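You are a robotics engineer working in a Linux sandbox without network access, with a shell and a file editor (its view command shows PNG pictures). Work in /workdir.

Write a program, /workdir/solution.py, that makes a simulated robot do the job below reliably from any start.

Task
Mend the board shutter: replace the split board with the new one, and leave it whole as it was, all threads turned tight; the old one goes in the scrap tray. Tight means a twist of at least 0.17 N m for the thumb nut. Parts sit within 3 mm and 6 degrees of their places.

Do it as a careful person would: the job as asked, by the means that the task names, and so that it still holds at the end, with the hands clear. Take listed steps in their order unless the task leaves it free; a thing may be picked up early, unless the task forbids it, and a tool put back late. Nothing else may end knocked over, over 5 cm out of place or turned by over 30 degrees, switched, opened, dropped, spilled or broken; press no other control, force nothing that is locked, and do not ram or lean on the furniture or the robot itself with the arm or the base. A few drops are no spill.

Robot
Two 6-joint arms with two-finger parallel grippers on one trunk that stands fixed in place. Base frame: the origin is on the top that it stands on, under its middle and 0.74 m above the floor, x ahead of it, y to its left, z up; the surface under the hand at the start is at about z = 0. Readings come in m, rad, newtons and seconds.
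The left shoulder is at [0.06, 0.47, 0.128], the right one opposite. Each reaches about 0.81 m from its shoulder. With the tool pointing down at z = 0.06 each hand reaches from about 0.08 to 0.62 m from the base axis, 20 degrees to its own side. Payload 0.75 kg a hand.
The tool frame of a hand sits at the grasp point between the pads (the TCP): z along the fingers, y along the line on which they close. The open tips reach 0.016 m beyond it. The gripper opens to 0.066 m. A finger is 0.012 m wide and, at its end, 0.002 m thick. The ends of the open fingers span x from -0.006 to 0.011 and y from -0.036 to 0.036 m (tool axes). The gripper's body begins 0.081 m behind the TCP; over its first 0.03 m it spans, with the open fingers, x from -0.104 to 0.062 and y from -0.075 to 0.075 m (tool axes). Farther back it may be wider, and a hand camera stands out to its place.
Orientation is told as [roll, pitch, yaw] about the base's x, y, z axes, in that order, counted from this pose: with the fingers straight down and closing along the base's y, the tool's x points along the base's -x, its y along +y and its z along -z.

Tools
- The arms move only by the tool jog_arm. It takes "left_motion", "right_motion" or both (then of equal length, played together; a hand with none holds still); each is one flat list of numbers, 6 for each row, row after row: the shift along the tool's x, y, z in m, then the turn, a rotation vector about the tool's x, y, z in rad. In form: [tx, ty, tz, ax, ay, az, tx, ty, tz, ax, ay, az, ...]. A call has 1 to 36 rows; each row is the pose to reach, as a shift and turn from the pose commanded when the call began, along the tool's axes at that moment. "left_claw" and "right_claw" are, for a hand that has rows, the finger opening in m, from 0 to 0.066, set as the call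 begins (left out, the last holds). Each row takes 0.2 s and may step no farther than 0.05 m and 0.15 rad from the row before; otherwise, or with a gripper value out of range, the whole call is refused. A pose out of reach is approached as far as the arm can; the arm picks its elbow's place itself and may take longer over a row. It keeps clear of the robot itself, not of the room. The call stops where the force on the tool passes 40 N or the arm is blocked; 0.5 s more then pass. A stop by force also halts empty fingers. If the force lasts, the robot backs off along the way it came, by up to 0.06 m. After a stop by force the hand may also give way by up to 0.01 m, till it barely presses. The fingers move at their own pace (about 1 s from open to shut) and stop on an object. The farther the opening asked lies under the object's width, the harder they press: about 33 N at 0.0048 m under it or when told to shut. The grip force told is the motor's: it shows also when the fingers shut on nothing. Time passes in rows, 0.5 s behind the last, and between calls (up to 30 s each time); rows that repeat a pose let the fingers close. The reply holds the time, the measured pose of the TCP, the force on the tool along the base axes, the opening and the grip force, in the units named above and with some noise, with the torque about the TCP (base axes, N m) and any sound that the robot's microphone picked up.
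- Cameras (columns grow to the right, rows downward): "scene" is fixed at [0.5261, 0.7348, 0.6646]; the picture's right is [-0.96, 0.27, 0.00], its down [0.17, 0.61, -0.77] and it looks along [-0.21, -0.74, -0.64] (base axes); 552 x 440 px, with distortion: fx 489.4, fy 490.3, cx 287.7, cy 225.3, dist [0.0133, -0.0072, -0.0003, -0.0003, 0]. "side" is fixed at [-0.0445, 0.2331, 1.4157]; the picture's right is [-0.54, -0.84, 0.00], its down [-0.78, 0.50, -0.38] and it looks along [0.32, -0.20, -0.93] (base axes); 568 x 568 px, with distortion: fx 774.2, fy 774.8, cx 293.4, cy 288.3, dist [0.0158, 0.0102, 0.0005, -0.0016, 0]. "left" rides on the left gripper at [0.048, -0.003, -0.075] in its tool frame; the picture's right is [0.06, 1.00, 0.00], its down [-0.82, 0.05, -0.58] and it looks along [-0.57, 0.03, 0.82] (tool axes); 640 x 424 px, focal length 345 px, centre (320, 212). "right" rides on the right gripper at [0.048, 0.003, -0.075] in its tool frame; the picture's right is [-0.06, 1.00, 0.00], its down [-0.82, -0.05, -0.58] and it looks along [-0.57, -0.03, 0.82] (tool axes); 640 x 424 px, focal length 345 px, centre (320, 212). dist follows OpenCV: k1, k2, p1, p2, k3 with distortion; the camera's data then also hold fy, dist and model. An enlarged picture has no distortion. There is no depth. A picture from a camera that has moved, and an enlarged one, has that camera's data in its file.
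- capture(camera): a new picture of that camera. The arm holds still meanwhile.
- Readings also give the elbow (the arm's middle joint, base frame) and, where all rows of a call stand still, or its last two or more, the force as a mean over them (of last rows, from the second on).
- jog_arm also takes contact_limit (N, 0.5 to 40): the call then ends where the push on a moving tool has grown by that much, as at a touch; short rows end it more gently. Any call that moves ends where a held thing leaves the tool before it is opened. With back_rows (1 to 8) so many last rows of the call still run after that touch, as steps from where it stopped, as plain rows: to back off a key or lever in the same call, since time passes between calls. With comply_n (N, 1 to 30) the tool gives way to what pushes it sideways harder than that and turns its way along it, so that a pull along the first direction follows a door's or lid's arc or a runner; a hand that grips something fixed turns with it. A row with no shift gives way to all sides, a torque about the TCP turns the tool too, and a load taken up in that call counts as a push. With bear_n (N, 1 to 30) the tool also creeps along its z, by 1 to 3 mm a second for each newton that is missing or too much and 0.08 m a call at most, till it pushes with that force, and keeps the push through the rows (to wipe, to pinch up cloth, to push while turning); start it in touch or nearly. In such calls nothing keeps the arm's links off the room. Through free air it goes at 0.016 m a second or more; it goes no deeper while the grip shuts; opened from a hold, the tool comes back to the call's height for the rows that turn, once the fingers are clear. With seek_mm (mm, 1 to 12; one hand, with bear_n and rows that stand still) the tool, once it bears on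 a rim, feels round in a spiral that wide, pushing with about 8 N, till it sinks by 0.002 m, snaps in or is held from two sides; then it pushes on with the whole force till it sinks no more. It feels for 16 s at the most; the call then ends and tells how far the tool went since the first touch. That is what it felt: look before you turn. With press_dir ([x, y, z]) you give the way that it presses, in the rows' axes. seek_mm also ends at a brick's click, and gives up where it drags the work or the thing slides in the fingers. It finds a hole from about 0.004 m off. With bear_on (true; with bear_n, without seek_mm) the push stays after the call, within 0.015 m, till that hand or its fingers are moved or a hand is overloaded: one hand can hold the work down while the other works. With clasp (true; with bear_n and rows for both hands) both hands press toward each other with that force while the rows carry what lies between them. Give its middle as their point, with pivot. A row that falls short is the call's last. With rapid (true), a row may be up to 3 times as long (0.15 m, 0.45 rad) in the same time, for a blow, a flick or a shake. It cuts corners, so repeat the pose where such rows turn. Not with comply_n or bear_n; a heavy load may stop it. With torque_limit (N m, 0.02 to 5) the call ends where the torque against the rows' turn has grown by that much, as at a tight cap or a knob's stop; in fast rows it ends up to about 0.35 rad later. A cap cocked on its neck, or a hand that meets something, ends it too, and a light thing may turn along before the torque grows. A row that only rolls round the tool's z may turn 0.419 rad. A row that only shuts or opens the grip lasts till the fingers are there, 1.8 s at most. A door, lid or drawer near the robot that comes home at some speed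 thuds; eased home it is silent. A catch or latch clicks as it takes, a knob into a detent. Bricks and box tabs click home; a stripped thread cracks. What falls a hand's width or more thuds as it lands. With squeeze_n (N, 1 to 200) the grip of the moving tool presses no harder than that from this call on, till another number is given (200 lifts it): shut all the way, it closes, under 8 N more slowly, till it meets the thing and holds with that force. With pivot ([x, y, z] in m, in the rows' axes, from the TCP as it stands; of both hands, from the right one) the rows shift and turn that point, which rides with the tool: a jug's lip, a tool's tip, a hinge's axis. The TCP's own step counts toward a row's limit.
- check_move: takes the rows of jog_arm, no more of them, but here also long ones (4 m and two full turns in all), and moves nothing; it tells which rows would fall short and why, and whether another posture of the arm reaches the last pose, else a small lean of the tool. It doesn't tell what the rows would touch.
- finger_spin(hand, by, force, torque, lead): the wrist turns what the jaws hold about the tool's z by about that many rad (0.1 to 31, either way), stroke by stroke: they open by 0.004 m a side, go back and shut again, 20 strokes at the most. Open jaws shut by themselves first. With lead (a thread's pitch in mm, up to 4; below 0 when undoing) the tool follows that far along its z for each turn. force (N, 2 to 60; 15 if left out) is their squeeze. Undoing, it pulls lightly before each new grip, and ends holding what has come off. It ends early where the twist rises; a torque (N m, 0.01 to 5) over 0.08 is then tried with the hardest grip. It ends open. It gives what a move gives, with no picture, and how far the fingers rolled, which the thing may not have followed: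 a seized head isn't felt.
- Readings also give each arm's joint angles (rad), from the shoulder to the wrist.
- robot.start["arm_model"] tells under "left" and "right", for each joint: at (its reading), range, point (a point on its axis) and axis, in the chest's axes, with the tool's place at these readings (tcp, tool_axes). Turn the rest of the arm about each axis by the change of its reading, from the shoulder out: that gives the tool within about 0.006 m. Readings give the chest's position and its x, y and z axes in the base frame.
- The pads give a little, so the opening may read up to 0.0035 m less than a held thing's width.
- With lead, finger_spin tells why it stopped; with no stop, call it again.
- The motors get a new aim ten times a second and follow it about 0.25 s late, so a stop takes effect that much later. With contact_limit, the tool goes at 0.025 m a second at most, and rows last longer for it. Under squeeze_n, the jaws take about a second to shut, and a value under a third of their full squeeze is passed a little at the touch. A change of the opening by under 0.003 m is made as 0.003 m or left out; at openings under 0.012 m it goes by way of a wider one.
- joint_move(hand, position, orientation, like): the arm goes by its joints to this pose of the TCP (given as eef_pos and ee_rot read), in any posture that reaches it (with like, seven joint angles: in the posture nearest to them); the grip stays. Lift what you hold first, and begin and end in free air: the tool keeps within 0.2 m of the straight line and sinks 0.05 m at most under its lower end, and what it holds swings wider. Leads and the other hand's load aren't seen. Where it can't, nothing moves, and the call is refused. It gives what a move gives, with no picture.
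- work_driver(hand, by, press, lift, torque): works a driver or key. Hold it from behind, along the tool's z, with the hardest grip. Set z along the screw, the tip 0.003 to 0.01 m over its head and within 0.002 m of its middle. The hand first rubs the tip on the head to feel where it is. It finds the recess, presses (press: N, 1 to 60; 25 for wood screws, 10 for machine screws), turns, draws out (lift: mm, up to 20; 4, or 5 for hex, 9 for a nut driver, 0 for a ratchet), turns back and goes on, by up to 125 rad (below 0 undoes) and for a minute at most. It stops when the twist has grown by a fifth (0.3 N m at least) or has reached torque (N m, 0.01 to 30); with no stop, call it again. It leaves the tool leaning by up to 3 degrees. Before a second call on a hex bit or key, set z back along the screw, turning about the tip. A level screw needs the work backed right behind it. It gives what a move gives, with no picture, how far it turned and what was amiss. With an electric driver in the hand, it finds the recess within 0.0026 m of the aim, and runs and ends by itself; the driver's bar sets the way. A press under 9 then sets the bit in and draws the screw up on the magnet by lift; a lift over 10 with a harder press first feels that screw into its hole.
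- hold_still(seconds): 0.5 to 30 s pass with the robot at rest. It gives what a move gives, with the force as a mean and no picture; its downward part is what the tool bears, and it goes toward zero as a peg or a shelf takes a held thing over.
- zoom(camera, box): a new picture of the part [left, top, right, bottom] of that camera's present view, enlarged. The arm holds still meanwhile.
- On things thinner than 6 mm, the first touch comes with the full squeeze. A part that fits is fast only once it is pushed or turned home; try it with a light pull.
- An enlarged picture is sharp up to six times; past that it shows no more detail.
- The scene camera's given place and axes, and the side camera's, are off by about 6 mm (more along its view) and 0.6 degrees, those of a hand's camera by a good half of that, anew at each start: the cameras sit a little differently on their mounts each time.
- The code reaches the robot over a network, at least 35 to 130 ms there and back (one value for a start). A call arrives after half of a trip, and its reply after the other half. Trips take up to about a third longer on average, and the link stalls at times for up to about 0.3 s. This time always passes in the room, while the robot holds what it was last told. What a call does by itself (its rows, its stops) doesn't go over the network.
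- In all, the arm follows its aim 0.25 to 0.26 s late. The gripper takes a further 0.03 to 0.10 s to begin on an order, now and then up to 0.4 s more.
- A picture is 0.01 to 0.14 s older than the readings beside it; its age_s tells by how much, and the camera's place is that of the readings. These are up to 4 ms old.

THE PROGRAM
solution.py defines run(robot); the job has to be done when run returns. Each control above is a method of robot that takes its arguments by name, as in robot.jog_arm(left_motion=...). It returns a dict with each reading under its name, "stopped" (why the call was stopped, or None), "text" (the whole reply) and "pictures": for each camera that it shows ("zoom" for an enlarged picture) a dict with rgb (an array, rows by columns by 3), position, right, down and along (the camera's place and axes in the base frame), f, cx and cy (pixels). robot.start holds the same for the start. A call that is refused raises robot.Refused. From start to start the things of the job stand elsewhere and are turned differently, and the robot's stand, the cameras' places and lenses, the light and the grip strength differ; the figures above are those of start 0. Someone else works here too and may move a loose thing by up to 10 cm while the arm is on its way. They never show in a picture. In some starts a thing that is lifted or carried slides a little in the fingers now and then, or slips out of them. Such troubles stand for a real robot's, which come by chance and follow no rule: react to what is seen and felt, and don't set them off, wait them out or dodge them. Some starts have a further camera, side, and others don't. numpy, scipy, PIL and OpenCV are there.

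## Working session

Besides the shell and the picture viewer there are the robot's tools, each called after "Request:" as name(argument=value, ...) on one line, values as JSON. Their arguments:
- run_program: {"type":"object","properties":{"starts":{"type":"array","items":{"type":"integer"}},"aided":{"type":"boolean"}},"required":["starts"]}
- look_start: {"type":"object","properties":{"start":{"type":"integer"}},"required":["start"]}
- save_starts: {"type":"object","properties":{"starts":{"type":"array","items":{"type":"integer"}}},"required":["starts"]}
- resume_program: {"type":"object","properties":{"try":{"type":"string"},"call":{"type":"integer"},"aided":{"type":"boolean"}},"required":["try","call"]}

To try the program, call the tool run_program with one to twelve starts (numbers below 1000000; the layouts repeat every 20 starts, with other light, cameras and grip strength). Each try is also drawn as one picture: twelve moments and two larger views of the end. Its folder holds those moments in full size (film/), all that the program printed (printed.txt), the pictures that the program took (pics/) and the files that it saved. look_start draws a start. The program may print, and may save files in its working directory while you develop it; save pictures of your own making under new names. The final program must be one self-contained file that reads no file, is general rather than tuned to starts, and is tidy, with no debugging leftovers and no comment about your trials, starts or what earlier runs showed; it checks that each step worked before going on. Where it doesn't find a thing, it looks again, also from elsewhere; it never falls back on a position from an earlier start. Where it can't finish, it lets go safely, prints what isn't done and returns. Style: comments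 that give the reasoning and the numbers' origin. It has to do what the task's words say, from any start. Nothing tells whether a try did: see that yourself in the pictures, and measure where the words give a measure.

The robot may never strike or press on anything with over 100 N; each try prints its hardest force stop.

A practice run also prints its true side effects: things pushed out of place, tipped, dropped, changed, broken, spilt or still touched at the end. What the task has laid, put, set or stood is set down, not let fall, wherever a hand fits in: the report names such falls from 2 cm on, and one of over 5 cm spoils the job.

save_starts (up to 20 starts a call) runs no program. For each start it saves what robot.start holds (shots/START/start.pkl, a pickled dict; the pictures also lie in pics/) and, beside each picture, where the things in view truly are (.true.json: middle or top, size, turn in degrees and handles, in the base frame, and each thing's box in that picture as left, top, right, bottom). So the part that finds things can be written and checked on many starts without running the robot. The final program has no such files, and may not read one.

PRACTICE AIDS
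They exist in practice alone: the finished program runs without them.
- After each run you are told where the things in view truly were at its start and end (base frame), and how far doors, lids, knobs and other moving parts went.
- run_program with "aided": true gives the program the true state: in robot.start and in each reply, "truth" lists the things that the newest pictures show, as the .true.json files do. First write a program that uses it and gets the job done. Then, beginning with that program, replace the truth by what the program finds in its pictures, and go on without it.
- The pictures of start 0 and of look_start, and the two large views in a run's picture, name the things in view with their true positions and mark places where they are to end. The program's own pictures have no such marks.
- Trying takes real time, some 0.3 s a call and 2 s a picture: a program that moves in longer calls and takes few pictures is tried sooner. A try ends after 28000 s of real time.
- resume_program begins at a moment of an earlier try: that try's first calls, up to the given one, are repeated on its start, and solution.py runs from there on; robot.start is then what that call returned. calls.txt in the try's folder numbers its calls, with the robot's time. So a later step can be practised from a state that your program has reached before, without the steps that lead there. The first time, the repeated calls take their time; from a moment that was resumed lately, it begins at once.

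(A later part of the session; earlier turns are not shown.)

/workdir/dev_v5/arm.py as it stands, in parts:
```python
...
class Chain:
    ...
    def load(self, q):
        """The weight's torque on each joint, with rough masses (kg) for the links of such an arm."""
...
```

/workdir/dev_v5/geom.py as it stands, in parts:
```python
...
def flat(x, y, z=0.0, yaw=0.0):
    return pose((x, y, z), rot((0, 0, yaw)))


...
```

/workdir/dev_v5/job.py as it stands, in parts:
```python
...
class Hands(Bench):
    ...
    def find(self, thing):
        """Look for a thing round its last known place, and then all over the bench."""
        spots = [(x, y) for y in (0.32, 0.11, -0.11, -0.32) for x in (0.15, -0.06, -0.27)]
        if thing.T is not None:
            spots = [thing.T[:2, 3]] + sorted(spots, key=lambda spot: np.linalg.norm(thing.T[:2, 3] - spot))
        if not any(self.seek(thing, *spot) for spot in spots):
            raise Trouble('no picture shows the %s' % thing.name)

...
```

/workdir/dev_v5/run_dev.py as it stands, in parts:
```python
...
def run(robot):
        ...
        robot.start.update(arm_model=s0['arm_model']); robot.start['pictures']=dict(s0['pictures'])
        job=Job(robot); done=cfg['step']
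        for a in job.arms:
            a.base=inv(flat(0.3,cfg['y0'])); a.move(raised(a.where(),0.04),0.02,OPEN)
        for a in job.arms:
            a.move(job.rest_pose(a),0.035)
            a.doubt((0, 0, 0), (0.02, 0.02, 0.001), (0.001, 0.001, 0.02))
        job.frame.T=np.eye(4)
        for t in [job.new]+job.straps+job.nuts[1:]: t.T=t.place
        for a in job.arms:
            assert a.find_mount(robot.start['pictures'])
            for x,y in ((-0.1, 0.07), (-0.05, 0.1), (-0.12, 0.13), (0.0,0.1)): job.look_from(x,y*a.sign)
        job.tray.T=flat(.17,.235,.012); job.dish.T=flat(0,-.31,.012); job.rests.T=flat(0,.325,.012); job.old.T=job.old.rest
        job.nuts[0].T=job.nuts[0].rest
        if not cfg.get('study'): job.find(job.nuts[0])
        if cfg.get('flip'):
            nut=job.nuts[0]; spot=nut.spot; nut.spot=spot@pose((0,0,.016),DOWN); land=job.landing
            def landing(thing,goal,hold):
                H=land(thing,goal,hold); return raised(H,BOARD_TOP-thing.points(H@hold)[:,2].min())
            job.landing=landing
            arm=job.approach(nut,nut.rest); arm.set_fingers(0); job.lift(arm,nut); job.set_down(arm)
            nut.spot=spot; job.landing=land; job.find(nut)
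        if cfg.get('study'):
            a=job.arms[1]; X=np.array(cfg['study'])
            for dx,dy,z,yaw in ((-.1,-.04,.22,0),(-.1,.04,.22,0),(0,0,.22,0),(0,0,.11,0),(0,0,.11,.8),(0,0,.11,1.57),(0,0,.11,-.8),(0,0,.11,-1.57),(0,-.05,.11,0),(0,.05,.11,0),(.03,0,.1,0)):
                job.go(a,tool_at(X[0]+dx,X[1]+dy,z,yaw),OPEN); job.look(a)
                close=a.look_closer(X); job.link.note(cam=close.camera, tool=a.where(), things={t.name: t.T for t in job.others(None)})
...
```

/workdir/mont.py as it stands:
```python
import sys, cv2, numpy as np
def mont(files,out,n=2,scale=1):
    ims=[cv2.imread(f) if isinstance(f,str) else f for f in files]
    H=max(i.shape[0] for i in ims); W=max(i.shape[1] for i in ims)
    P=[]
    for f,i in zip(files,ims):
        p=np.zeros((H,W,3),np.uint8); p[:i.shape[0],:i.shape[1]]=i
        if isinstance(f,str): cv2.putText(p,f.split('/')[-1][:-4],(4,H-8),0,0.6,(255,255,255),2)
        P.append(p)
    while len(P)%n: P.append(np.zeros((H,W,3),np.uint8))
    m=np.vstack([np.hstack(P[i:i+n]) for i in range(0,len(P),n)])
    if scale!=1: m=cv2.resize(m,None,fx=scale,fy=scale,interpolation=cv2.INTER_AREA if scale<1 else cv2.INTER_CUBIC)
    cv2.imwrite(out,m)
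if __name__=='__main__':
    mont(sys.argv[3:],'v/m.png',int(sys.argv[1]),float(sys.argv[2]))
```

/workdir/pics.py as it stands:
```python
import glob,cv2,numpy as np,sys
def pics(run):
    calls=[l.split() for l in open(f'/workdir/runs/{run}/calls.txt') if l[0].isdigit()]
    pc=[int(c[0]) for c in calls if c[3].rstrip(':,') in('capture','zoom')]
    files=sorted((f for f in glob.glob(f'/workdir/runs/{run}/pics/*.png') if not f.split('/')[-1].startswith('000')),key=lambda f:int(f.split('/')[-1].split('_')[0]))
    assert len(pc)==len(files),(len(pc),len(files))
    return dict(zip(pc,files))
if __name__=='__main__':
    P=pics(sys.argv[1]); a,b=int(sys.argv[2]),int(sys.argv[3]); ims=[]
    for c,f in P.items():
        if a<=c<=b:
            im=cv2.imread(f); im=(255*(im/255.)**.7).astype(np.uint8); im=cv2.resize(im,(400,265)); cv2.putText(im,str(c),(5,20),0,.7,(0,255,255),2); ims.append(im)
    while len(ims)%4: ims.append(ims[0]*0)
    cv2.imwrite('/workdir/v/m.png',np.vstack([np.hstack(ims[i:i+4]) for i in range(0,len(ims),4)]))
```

View /workdir/v/t60.png

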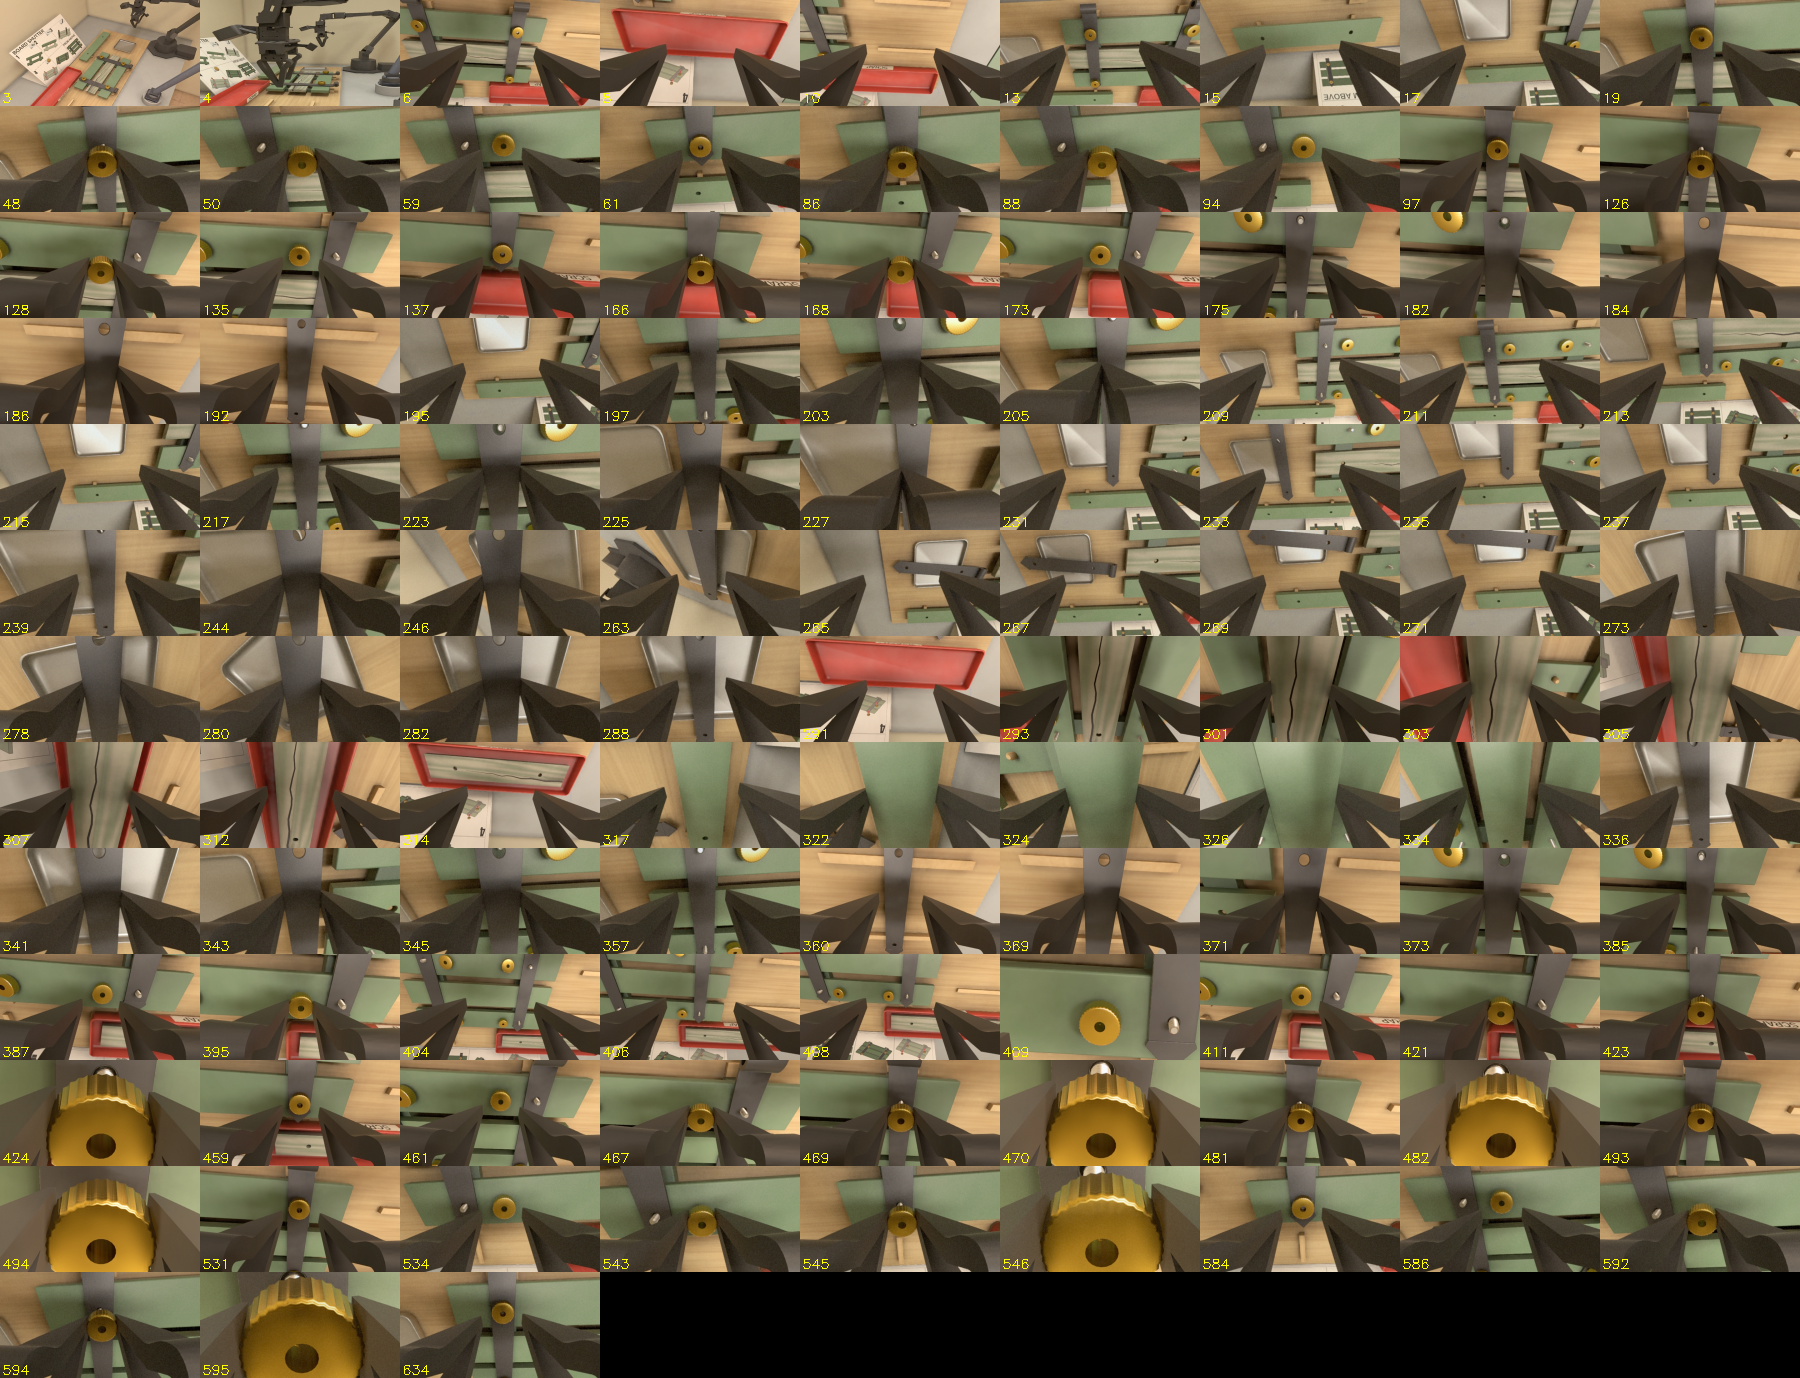

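```bash
cd /workdir; sed -n 238,266p runs/033_start60/calls.txt | awk '{printf "%s:%s:%s  ",$1,$2,$4}'; echo; python3 - <<'E'
from pics import *
import json
from mont import mont
P=pics('033_start60')
for c in (225,227,239,244,246,263,265):
    j=json.load(open(P[c][:-4]+'.json')); print(c,j['position'],j['right'],j['along'])
mont([(255*(cv2.imread(P[c])/255.)**.7).astype(np.uint8) for c in (231,239,244,246,263,265)],'v/m.png',3,0.9)
E
```

```text
238:591.6:jog_arm  239:591.7:capture  240:593.4:jog_arm  241:595.3:jog_arm  242:596.3:jog_arm  243:598.9:jog_arm  244:599.0:capture  245:602.4:jog_arm  246:602.4:capture  247:606.0:jog_arm  248:607.2:jog_arm  249:609.0:jog_arm  250:609.9:jog_arm  251:610.9:jog_arm  252:611.9:jog_arm  253:612.9:jog_arm  254:613.9:jog_arm  255:614.9:jog_arm  256:615.9:jog_arm  257:616.9:jog_arm  258:617.8:jog_arm  259:618.8:jog_arm  260:619.8:jog_arm  261:620.8:jog_arm  262:623.2:jog_arm  263:623.3:capture  264:630.0:jog_arm  265:630.1:capture  266:633.5:jog_arm  
225 [0.2319, -0.267, 0.1449] [0.0424, 0.9991, 0.0031] [0.59, -0.0225, -0.8071]
227 [0.2373, -0.317, 0.14] [0.0495, 0.9987, -0.0039] [0.5881, -0.0322, -0.8082]
239 [0.2384, -0.3093, 0.1547] [0.0443, 0.9988, 0.0183] [0.5713, -0.0103, -0.8207]
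244 [0.2358, -0.3061, 0.137] [0.0437, 0.9989, 0.0133] [0.5791, -0.0145, -0.8152]
246 [0.2601, -0.2857, 0.1334] [0.4081, 0.7286, -0.5501] [0.4495, -0.6848, -0.5736]
263 [0.3795, -0.244, 0.1085] [0.8558, -0.2599, -0.4474] [-0.411, -0.8668, -0.2824]
265 [0.1924, -0.454, 0.2961] [0.0593, 0.9981, -0.0184] [0.5808, -0.0495, -0.8126]
```

View /workdir/v/m.png

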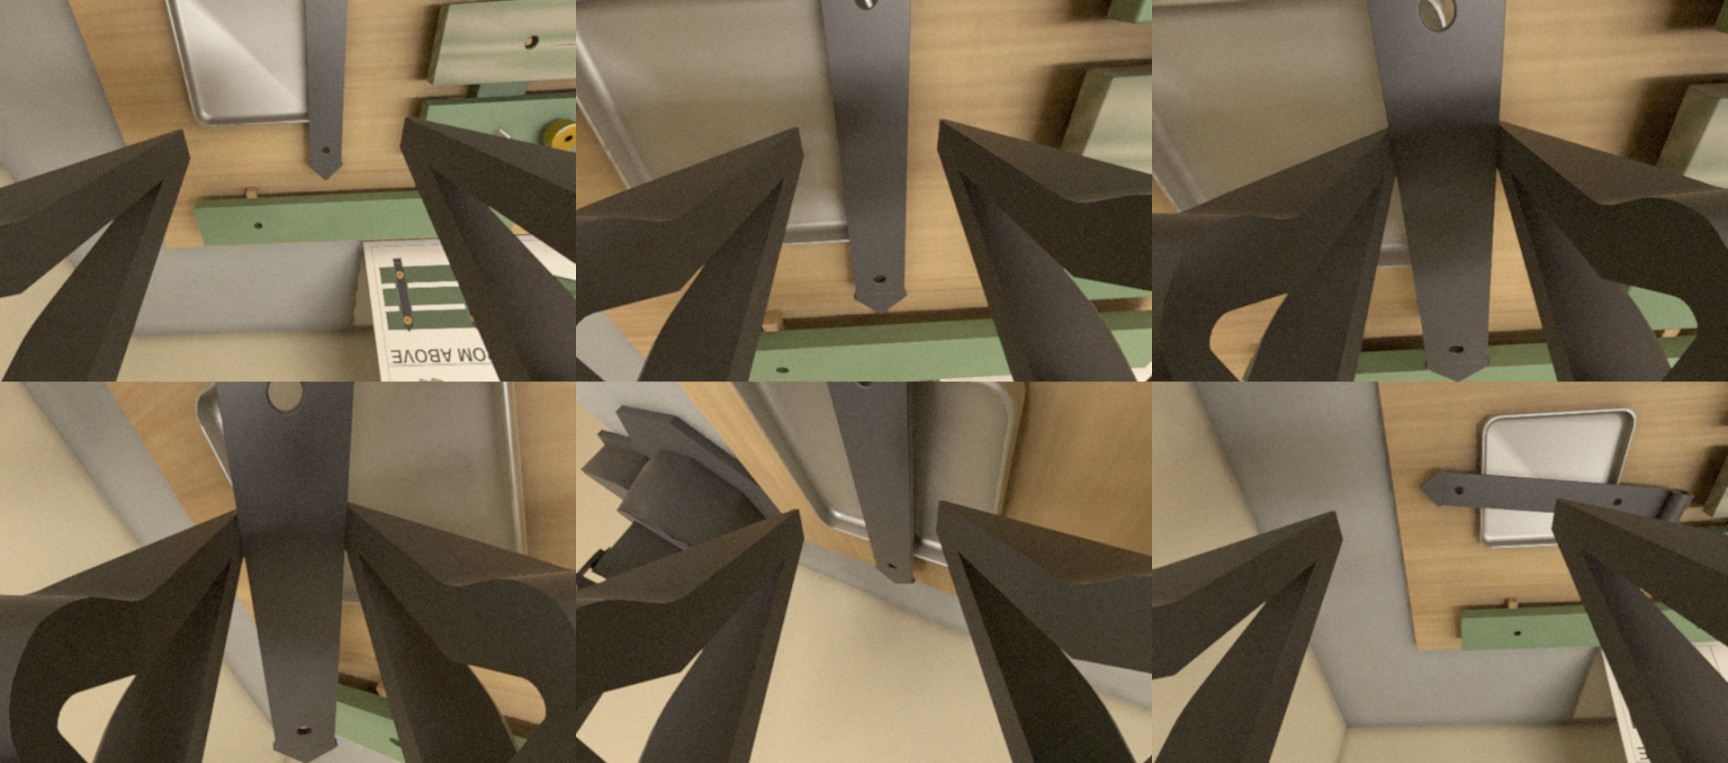

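```bash
cd /workdir; python3 - <<'E'
s=open('dev/run_dev.py').read()
s=s.replace("""        for t in [job.new]+job.straps+job.nuts[1:]: t.T=t.place
""","""        if done==6:
            job.rests.T=flat(0,.325,.012); job.old.T=job.old.place; job.new.T=job.new.spot=flat(.171,-.22,.024)
            for t in job.nuts+job.straps[:1]: t.T=t.rest
        else:
            for t in [job.new]+job.straps+job.nuts[1:]: t.T=t.place
""")
s=s.replace("""job.rests.T=flat(0,.325,.012); job.old.T=job.old.rest
        job.nuts[0].T=job.nuts[0].rest
        if not cfg.get('study'): job.find(job.nuts[0])
""","""job.rests.T=flat(0,.325,.012)
        if done==6:
            job.straps[1].T=flat(0.02,-0.25,0.03); job.find(job.straps[1])
        else:
            job.old.T=job.old.rest; job.nuts[0].T=job.nuts[0].rest
            if not cfg.get('study'): job.find(job.nuts[0])
""")
open('dev/run_dev.py','w').write(s)
E
echo '{"until":7,"fresh":60,"step":6,"y0":-0.055}' > dev/cfg.json; ./mk dev; ls shots/60 2>/dev/null | head -2
```

```text
1779 lines dev
```

Request:
save_starts(starts=[60])

```text
shots/60: start.pkl, pics/000_scene.true.json, pics/000_right.true.json, pics/000_left.true.json, pics/000_side.true.json
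```

Request:
resume_program(try="033_start60", call=229)

```text
start 60: the program ran to its end; ended at 648 s after 43 calls; force stops 0; side effects: bs strap1 is still touched; picture: runs/035_start60/film.png
truly, at the start (base frame, m): new board middle [0.471, -0.275, 0.031], turned -90.0 degrees; strap hinge middle [0.289, 0.05, 0.053], turned -90.0 degrees; strap hinge middle [0.289, -0.16, 0.053], turned -90.0 degrees; thumb nut middle [0.229, 0.05, 0.056], turned -90.0 degrees; thumb nut middle [0.371, 0.05, 0.056], turned -90.0 degrees; thumb nut middle [0.229, -0.16, 0.056], turned -90.0 degrees; thumb nut middle [0.371, -0.16, 0.056], turned -90.0 degrees; split board middle [0.3, -0.055, 0.037], turned -90.0 degrees; scrap top [0.47, 0.18, 0.016], turned -90.0 degrees; board shutter middle [0.3, -0.055, 0.036], turned -90.0 degrees; repair jig board middle [0.346, -0.055, 0.012], turned -90.0 degrees; scrap tray middle [0.47, 0.18, 0.027], turned -90.0 degrees; nut dish middle [0.3, -0.365, 0.019], turned -90.0 degrees; leaflet middle [0.631, -0.045, 0.133], turned -90.0 degrees
truly, at the end (base frame, m): new board middle [0.471, -0.275, 0.031], turned -90.0 degrees; strap hinge middle [0.291, 0.269, 0.031], turned -90.0 degrees; strap hinge middle [0.322, -0.334, 0.125], turned 49.0 degrees; thumb nut middle [0.229, 0.003, 0.052], turned -113.0 degrees; thumb nut middle [0.373, 0.003, 0.052], turned -114.0 degrees; thumb nut middle [0.23, -0.116, 0.052], turned -113.0 degrees; thumb nut middle [0.372, -0.114, 0.052], turned -112.0 degrees; split board middle [0.301, -0.056, 0.037], turned -90.0 degrees; scrap top [0.47, 0.18, 0.016], turned -90.0 degrees; nut dish middle [0.3, -0.365, 0.019], turned -90.0 degrees; board shutter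 middle [0.301, -0.056, 0.036], turned -90.0 degrees; repair jig board middle [0.346, -0.055, 0.012], turned -90.0 degrees; scrap tray middle [0.47, 0.18, 0.027], turned -90.0 degrees; paint caddy middle [0.311, 0.755, 0.036], turned -90.0 degrees; leaflet middle [0.631, -0.045, 0.133], turned -90.0 degrees
FAILED take off the right strap Trouble('the right arm does not reach [ 0.053 -0.297  0.116]')
```

```bash
cd /workdir; grep -v "fix " runs/035_start60/out.txt | cut -c1-200 | head -30
```

```text
4 t564 mount left 0.98 88 [-3.2  0.8  2.8  0.8  0.1  0.3]
12 t578 mount right 0.97 86 [ 2.7  2.  -3.8 -3.7  2.5  0.7]
27 t603   scan right strap [('0.92', 250, 30, 16.0, -252.0, 31.0, 178), ('0.92', 248, 29, 16.0, -252.0, 31.0, 178), ('0.92', 248, 29, 16.0, -252.0, 27.0, 1)]
27 t603 FOUND right strap [   15.9  -252.     30.9 -3115.3   -11.4    23.4]
27 t603 ===== 6 take off the right strap cpu 22
29 t624   scan nut dish [('1.00', 36, 14, -0.0, -309.0, 11.0, 0), ('1.00', 36, 14, -0.0, -309.0, 12.0, 0), ('0.05', 16, 0, 36.0, -309.0, 13.0, 0)]
31 t627   scan nut dish [('1.00', 64, 24, 2.0, -308.0, 10.0, 0), ('1.00', 64, 24, 2.0, -308.0, 10.0, 0), ('0.39', 49, 12, 2.0, -331.0, 10.0, 0)]
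31 t627 FOUND nut dish [   1.8 -308.4   10.3   -2.8    2.2   -3.6]
31 t627   chose right cost 19.34 grip 28 [-32.5  -0.   -8. ] lean 2 180 room 10.5
33 t631   confirm right strap 0.86 81 change [ 0.9 -1.3  0.3 -4.8  5.2 -3. ] at [   16.8  -250.7    30.7 -3120.1   -16.     15.3]
36 t636 at right strap [ 0.4  1.1  0.4 -2.6 -2.1 -0.8] [-0.1  1.1  0.1]
38 t640 lifted right strap by 23.6 [ -15.9 -250.9   62.7] 0.0296 33.3 [-0.5 -1.1 -3.4]
39 t640   hold right strap 0.97 84 change [-0.5 -0.1  0.6  1.4 -6.3  1.8] slide [-1.  -0.1  0.2  1.4 -6.3  1.8] gap 0.0296
40 t644 carried right strap 12 of 24 [  14.4 -287.1   95.3] 0.0296 [-2.3 -0.2 -3. ]
41 t644   hold right strap 0.91 80 change [ 0.6  0.   0.4  3.3 -3.6  1.1] slide [-0.4 -0.1  0.7  4.7 -9.9  2.9] gap 0.0296
42 t648 carried right strap 12 of 23 [  36.  -291.1  115.9] 0.0296 [-1.8  0.1 -2.7]
43 t648   hold right strap 0.95 81 change [ 0.   0.  -0.2 -0.3 -2.  -0.6] slide [ -0.4  -0.1   0.5   4.4 -11.9   2.3] gap 0.0296
43 t648 Traceback (most recent call last):
  File "solution.py", line 1772, in run
    step(*args)
    ~~~~^^^^^^^
  File "solution.py", line 1488, in put_aside
    self.shift(thing, lambda: thing.rest, self.set_down, self.lies_aside)
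    ~~~~~~~~~~^^^^^^^^^^^^^^^^^^^^^^^^^^^^^^^^^^^^^^^^^^^^^^^^^^^^^^^^^^^
  File "solution.py", line 1471, in shift
    deliver(arm)
    ~~~~~~~^^^^^
  File "solution.py", line 1442, in set_down
    self.carry(arm, thing.rest)
    ~~~~~~~~~~^^^^^^^^^^^^^^^^^
```

```bash
cd /workdir; cat dev/cfg.json; grep -n "def adopt" -A60 dev/eyes.py | head -120
```

```text
{"until":7,"fresh":60,"step":6,"y0":-0.055}
186:    def adopt(self, thing, finds):
187-        """Take the best of these as the thing's pose; of a symmetric thing, the like pose that is turned least."""
188-        if finds:
189-            T, period = max(finds, key=lambda found: found.merit).T, thing.shape.period
190-            if isinstance(thing.shape, Board) and T[2, 2] < 0:
191-                T = T @ pose((0, 0, thing.shape.top), DOWN)
192-            if period:
193-                T = T @ flat(0, 0, 0, wrap(yaw_of(T), period) - yaw_of(T))
194-            elif tilt_of(T) > 0.15:  # tipped about its own y; so small a thing's tilt is 0.1 rad unsure
195-                T = flat(*T[:3, 3], np.arctan2(T[1, 2], T[0, 2])) @ pose(R=rot((0, tilt_of(T), 0)))
196-            else:
197-                T = flat(*T[:3, 3])
198-            thing.T = T
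199-        return bool(finds)
200-
201-    def room_views(self):
202-        """New pictures from the cameras that stand in the room, in the base frame."""
203-        views = []
204-        for name in sorted({'scene', 'side'} & set(self.link.robot.start['pictures'])):
205-            picture = self.link.call('capture', camera=name)['pictures'][name]
206-            axes = Rotation.from_matrix(np.array([picture[k] for k in ('right', 'down', 'along')]).T).as_matrix()
207-            views.append(View(picture, pose(picture['position'], axes)))
208-        return views
```

```bash
cd /workdir; grep -n "def choose" -A75 dev/job.py; wc -l dev/*.py solution_v5.py
```

```text
86:    def choose(self, thing, goal, failed):
87-        """The arm and grip that take the thing to its goal best: with room for the fingers at both ends, with
88-        little lean and turn of the hand, with the elbow well bent, and rather not one that has failed."""
89-        options = []
90-        for grip in thing.shape.grips:
91-            start, end = grip.aim(thing.T), self.landing(thing, goal, inv(grip.T))
92-            if lean_of(start) < 50 * DEG:
93-                hand = np.r_[hand_points(grip.opening), hand_points(grip.width)]
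94-                squeeze = sum(max(1 - self.room(apply(H, hand), thing) / MM, 0) for H in (start, end))
95-                cost = grip.cost + failed.count(grip) + 0.7 * squeeze + 0.5 * abs(wrap(heading(start) - heading(end)))
96-                cost += 10 * max(lean_of(start) - LEAN, 0) + 6 * lean_of(goal @ grip.T)
97-                options.append((cost, grip, start, end))
98-        best = (np.inf, None, None)
99-        for cost, grip, start, end in sorted(options, key=lambda option: option[0]):
100-            for arm in self.arms if cost < best[0] else ():
101-                postures = [arm.posture(H) for T in (start, end) for H in (T, backed(T, 0.04))]
102-                if all(q is not None for q in postures):
103-                    stretch = max(1 - 0.5 * q[2] for q in postures)
104-                    best = min(best, (cost + stretch, arm, grip), key=lambda choice: choice[0])
105-        if best[1] is None:
106-            raise Trouble('the %s is out of reach' % thing.name)
107-        self.link.say('  chose', best[1].side, 'cost %.2f' % best[0], 'grip', thing.shape.grips.index(best[2]), mm(best[2].T[:3, 3]), 'lean', round(lean_of(best[2].aim(thing.T)) / DEG), round(lean_of(goal @ best[2].T) / DEG), 'room', mm(self.room(apply(best[2].aim(thing.T), hand_points(best[2].opening)), thing)))  # dev
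108-        return best[1:]
109-
110-    def approach(self, thing, goal):
111-        """Bring an open hand round the thing, having seen from close above that it is still there."""
112-        failed = []
113-        for _ in range(6):
114-            arm, grip = self.choose(thing, goal, failed)
115-            planned = grip.aim(thing.T)
116-            self.go(arm, backed(planned, 0.04), grip.opening)
117-            if not self.confirm(self.look(arm), thing):
118-                self.find(thing)
119-            elif near(planned, grip.aim(thing.T), 0.008, 0.1):
120-                aim = grip.aim(thing.T)
121-                arm.move(backed(aim, 0.015), 0.015)
122-                arm.settle(backed(aim, 0.015), (0.001, 0.001, 0.002, 0.015, 0.015, 0.015), 3)
123-                arm.move(aim, 0.005)
124-                arm.settle(aim, (0.0015, 0.0015, 0.001, 0.015, 0.015, 0.02), 2)
125-                self.link.say('at', thing.name, mm(step_of(inv(aim) @ arm.where())), arm.force.round(1))  # dev
126-                if arm.force[2] < 8 and near(aim, arm.where(), 0.006, 0.06):  # else a finger has met something
127-                    arm.grasp = grip
128-                    return arm
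129-                failed.append(grip)
130-                arm.move(backed(arm.where(), 0.04), 0.01)
131-        raise Trouble('the %s could not be got between the fingers' % thing.name)
132-
133-    def lift(self, arm, thing):
134-        """Lift what the fingers have shut on clear of its surroundings."""
135-        # Shutting has centred it between the pads; along them it sits where it lay.
136-        x, _, z = apply(inv(arm.where()), arm.grasp.aim(thing.T)[:3, 3])
137-        arm.held = thing
138-        arm.hold = arm.likely_hold = pose((x, 0, z)) @ inv(arm.grasp.T)
139-        self.check_grip(arm)
140-        arm.take_weight(thing.shape.weight)
141-        rise = CLEARANCE - min(self.headroom(thing.points(thing.T), thing), 0)
142-        arm.move(raised(arm.where(), rise), 0.004)
143-        self.link.say('lifted', thing.name, 'by', mm(rise), mm(arm.where()[:3, 3]), arm.gap, arm.reading('grip_force'), arm.force.round(1))  # dev
144-        self.shaken()
145-        self.look(arm)
146-
147-    def low_way(self, arm, H, clearance):
148-        """Poses that take the held thing to above the tool's pose H, so far over whatever lies under it."""
149-        thing = arm.held
150-        way = [arm.where()] + between(arm.where(), H, 0.012)
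151-        hand = hand_points(arm.gap)
152-        needs = [T[2, 3] - min(self.headroom(thing.points(T @ arm.hold), thing),
153-                               self.headroom(apply(T, hand), thing) + 0.004) for T in way]
154-        heights = [max(needs[max(i - 3, 0):i + 4]) + clearance for i in range(len(way))]
155-        stops = way[:1] + [raised(T, z - T[2, 3]) for T, z in zip(way, heights)]
156-        return [T for leg in zip(stops, stops[1:]) for T in between(*leg, 0.015)]
157-
158-    def carry(self, arm, goal):
159-        """Carry the held thing to above its goal, slowly and low: if it slips, it neither falls far nor tumbles.
160-        A picture after each 12 rows tells whether it has slid. Where that doesn't show, or it has caught on
161-        something, it is carried higher."""
   336 dev/arm.py
    31 dev/base0.py
    28 dev/e1.py
   208 dev/eyes.py
    71 dev/fingerfit.py
   110 dev/geom.py
     9 dev/head.py
   462 dev/job.py
    44 dev/kinfit0.py
    13 dev/link.py
    28 dev/link_dev.py
    15 dev/off.py
    51 dev/posefit0.py
    20 dev/run.py
    74 dev/run_dev.py
   183 dev/shapes.py
    56 dev/tools.py
    14 dev/view0.py
   385 dev/vision.py
    29 dev/x2.py
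    21 dev/x3.py
    52 dev/x4.py
    37 dev/x5.py
    63 dev/x_common.py
  1680 solution_v5.py
  4020 total
```

```bash
cd /workdir; sed -n 1,186p dev/eyes.py
```

```text
from dev.arm import *
from dev.link_dev import *


# ---------------------------------------------------------------- knowing where things are

class Bench:
    """What is known of the things on the bench, and the ways of looking that keep it true."""

    def __init__(self, robot):
        self.link = Link(robot)
        self.arms = [Arm(self.link, side) for side in ('left', 'right')]
        self.frame = Thing('shutter', Frame())
        self.tray = Thing('scrap tray', Tray())
        self.dish = Thing('nut dish', Dish())
        self.rests = Thing('strap rests', Rests())
        self.old = Thing('split board', Board('worn'), flat(0, 0, LEDGE_TOP), self.tray, flat(0, 0, 0.004))
        self.new = Thing('new board', Board('paint'), flat(0, 0, LEDGE_TOP), self.frame)
        # Only the left hand reaches the rests, and only the right one the dish. So the right strap is laid across
        # the dish, its middle over the dish's, and each nut waits on the sound board next to its stud: 45 mm
        # off, which leaves room for the turning fingers, and on the side away from where the strap goes.
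        self.straps = [Thing('left strap', Strap(), flat(0, STUD_Y, BOARD_TOP), self.rests, flat(0, 0, 0.008)),
                       Thing('right strap', Strap(), flat(0, -STUD_Y, BOARD_TOP), self.dish, flat(0.0225, 0, 0.013))]
        self.nuts = [Thing('%s %s nut' % (end, side), Nut(), flat(x, s * STUD_Y, STRAP_TOP),
                           self.frame, flat(x, s * (STUD_Y - 0.045), BOARD_TOP))
                     for side, s in (('right', -1), ('left', 1)) for end, x in (('near', -STUD_X), ('far', STUD_X))]

    def others(self, thing):
        known = [self.frame, self.old, self.new, self.tray, self.dish, self.rests] + self.straps + self.nuts
        return [other for other in known if other is not thing and other.T is not None]

    def headroom(self, points, but):
        """How far these points are above whatever else lies under them, or within 15 mm of that. The jig's own
        stops, which aren't modelled, reach 24 mm."""
        floor = np.full(len(points), 0.024)
        for other in self.others(but):
            for box in other.shape.boxes:
                lo, hi = np.sort(apply(inv(levelled(other.T)) @ other.T, corners(*box)), 0)[[0, -1]]
                local = apply(inv(levelled(other.T)), points)[:, :2]
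                over = ((local > lo[:2] - 0.015) & (local < hi[:2] + 0.015)).all(1)
                floor[over] = np.maximum(floor[over], other.T[2, 3] + hi[2])
        return (points[:, 2] - floor).min()

    def room(self, points, but):
        """The least distance of these points from anything else, negative inside it. Besides the things, there is
        the jig under them, which begins at x = -0.134, the leaflet, which leans back from behind its far edge, and
        the robot's own post, which the arms keep some 50 mm away from."""
        x, _, z = points.T
        post = np.linalg.norm(points[:, :2] - self.arms[0].base[:2, 3], axis=1) - 0.05
        least = min((z - JIG_TOP * (x > -0.134)).min(), (0.235 + 0.6 * z - x).min(), post.min())
        for other in self.others(but):
            boxes, local = np.array(other.shape.boxes), apply(inv(other.T), points)[:, None]
            out = np.maximum(boxes[:, 0] - local, local - boxes[:, 1])
            least = min(least, (np.linalg.norm(np.maximum(out, 0), axis=2) + np.minimum(out.max(2), 0)).min())
        return least

    # ---- the hand's own pose

    def fix(self, arm, view):
        """Learn the hand's true pose from where the shutter shows in its picture."""
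        arm.drift()
        H, screens = arm.where(), self.others(self.frame)
        for slack in (0.0, 0.005):  # m; if nothing fits, the model may be farther off than it takes itself to be
            cov = arm.tool_cov()[0] + arm.encoder_cov() + np.diag([slack ** 2] * 3 + [(4 * slack) ** 2] * 3)
            unsure = np.sqrt(np.diag(cov))
            pixels = view.f * (unsure[:3].max() / 0.15 + unsure[3:].max())
            # Where the pose is too unsure for the nearest edges to be the right ones, many likely poses are tried.
            reach = np.clip(3 * pixels, 8, 25) if pixels < 40 else 40
            best = best_fit([view], self.frame.shape, np.eye(4), carried(np.linalg.inv(cov), H), screens, reach,
                            tries=int(20 + 2 * pixels) if pixels > 8 else 4)
            self.link.say('  fix', arm.side, '%.2f' % best.share, best.count, 'px %.1f' % pixels, 'surprise', mm(apply(inv(best.T), H[:3, 3]) - H[:3, 3]), mm(-rotvec(best.T[:3, :3])), 'at', mm(H[:3, 3]))  # dev
            view.fits = getattr(view, 'fits', []) + [best]  # dev
            if best.share > (0.8 if slack else 0.6) and best.count > 30 and best.merit > 20:
                true = inv(best.T) @ H
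                arm.doubt(H[:3, 3], [slack / 2] * 3, [2 * slack] * 3)
                arm.learn(true, carried(best.info, inv(true)))
                view.camera = arm.camera()
                return True
            if best.count < 60 * best.share or not best.count:  # hardly any of the shutter is in view
                break
        return False

    def shaken(self):
        """The shutter has a millimetre of play in the jig, and may have used it."""
        for arm in self.arms:
            arm.doubt((0, 0, 0), (0.001, 0.001, 0.0001), (0.0005, 0.0005, 0.007))

    # ---- the thing in the fingers

    def check_grip(self, arm):
        """Raise Lost unless the fingers stand as far apart as the thing is wide; the pads give by a millimetre."""
        if not -0.003 < arm.gap - arm.grasp.width < 0.004:
            raise Lost('the fingers are %.0f mm apart' % (arm.gap / MM))

    def measure_hold(self, arm, view):
        """Find how the held thing sits. The pads fix it across and in yaw; it can slide and swivel between them."""
        thing, H = arm.held, arm.where()
        home, pads = H @ arm.likely_hold, H @ PADS
        usual = spread(0.002, 0.0005, 0.0015, 0.01, 0.01 if thing in self.nuts else 0.04, 0.01)
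        slid = spread(0.006, 0.0005, 0.004, 0.04, 0.12, 0.01)
        for prior, tries, enough in ((usual, 8, 0.75), (slid, 40, 0.65)):
            best = best_fit([view], thing.shape, H @ arm.hold, carried(prior, inv(home) @ pads), [self.frame],
                            15, home, tries)
            self.link.say('  hold', thing.name, '%.2f' % best.share, best.count, 'change', mm(step_of(inv(pads) @ best.T @ inv(H @ arm.hold) @ pads)), 'slide', mm(step_of(inv(PADS) @ inv(H) @ best.T @ arm.grasp.T @ PADS)), 'gap', arm.gap)  # dev
            view.fits = getattr(view, 'fits', []) + [best]  # dev
            if best.share > enough and best.count > 15:
                arm.hold = inv(H) @ best.T
                if prior is slid:
                    arm.likely_hold = arm.hold
                return True
        return False

    def slide(self, arm):
        """The step by which the held thing sits otherwise between the pads than its grip was meant."""
        return step_of(inv(PADS) @ arm.hold @ arm.grasp.T @ PADS)

    def sits_well(self, arm):
        """Whether the held thing has been seen to sit so that it can be put on pins with an upright hand."""
        upright = lean_of(inv(arm.hold)) < 0.15
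        return arm.hold_seen and upright and np.linalg.norm(self.slide(arm)[:3]) < 0.006

    def watch(self, arm):
        """Take a picture with this hand, and learn from it how it holds what it has."""
        view = arm.look()
        self.link.note(cam=view.camera, tool=arm.where(), things={t.name: t.T for t in self.others(None)})  # dev
        if arm.held:
            self.check_grip(arm)
            arm.hold_seen = self.measure_hold(arm, view)
            arm.track()
            self.link.show(view, view.fits, 'look')  # dev
            if self.slide(arm)[2] > 0.007:  # the tips reach 8 to 12 mm down its sides
                raise Lost('the %s has slid to the fingertips' % arm.held.name)
        return view

    def look(self, arm):
        """The same, and learn where the hand is, too."""
        view = self.watch(arm)
        view.shows_shutter = self.fix(arm, view)
        arm.track()
        self.link.note(cam=view.camera, tool=arm.where(), things={t.name: t.T for t in self.others(None)}); self.link.show(view, view.fits, 'look')  # dev
        return view

    # ---- things that lie about

    def believable(self, thing, found):
        """Whether enough of the outline was found, in the right colour, not in mid-air, and not on something else
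        of the same make."""
        # One of the two rests alone gives about 90 points, and their ends are narrow.
        count, least = {Nut: (20, 4), Rests: (110, 2)}.get(type(thing.shape), (45, 4))
        if found.share < 0.65 or found.least < least or found.count < count or found.stained > 0.3 * found.count:
            return False
        if self.room(thing.points(found.T), thing) > 0.018:  # the new board's own rests lift it by 12 mm
            return False
        twins = [other.middle() for other in self.others(thing) if type(other.shape) is type(thing.shape)]
        if isinstance(thing.shape, Board):
            twins += [np.mean(board, 0) for board in Frame.painted]
        size = np.maximum(thing.shape.boxes[0][1] * 0.6, 0.012)
        middle = found.T @ pose((0, 0, thing.shape.top / 2))
        return all(np.abs(apply(inv(middle), twin) / size).max() > 1 for twin in twins)

    def confirm(self, view, thing):
        """Measure a thing that should show about where it was last known."""
        prior = spread(0.005, 0.005, 0.003, 0.02, 0.02, 0.03)
        found = best_fit([view], thing.shape, thing.T, prior, self.others(thing), 15)
        self.link.say('  confirm', thing.name, '%.2f' % found.share, found.count, 'change', mm(step_of(inv(thing.T) @ found.T)), 'at', mm(step_of(found.T)))  # dev
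        self.link.show(view, [found], 'confirm ' + thing.name)  # dev
        seen = self.believable(thing, found)
        if seen:
            thing.T = found.T
        return seen

    def sightings(self, views, thing, centre, radius, levels, tumbled=False):
        """Believable poses of a thing within radius of the centre that fit all these pictures. It lies at about
        one of these heights and, unless it may have tumbled, level."""
        screens, rolls = self.others(thing), thing.shape.rolls if tumbled else ()
        prior = spread(0.02, 0.02, 0.012, *[0.2 if tumbled else 0.04] * 2, 0.1)
        finds = [fit(views, thing.shape, T, prior, screens, 15) for view in views for level in levels
                 for T in search(view, thing.shape, np.r_[centre[:2], level], radius, screens, rolls)]
        finds = sorted(finds, key=lambda found: -found.merit)
        finds = [best_fit(views, thing.shape, found.T, 10 * prior, screens, 15) for found in finds[:5]]
        self.link.say('  scan', thing.name, [('%.2f' % f.share, f.count, int(f.least), *mm(f.T[:3, 3], 0).tolist(), round(tilt_of(f.T) / DEG)) for f in sorted(finds, key=lambda f: -f.merit)[:3]])  # dev
        self.link.note(scan=(thing.name, len(views), centre, radius, levels, tumbled))  # dev
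        for k, view in enumerate(views): self.link.show(view, sorted(finds, key=lambda f: -f.merit)[:1], 'scan%d %s' % (k, thing.name))  # dev
        return [found for found in finds if self.believable(thing, found)]

    def adopt(self, thing, finds):
```

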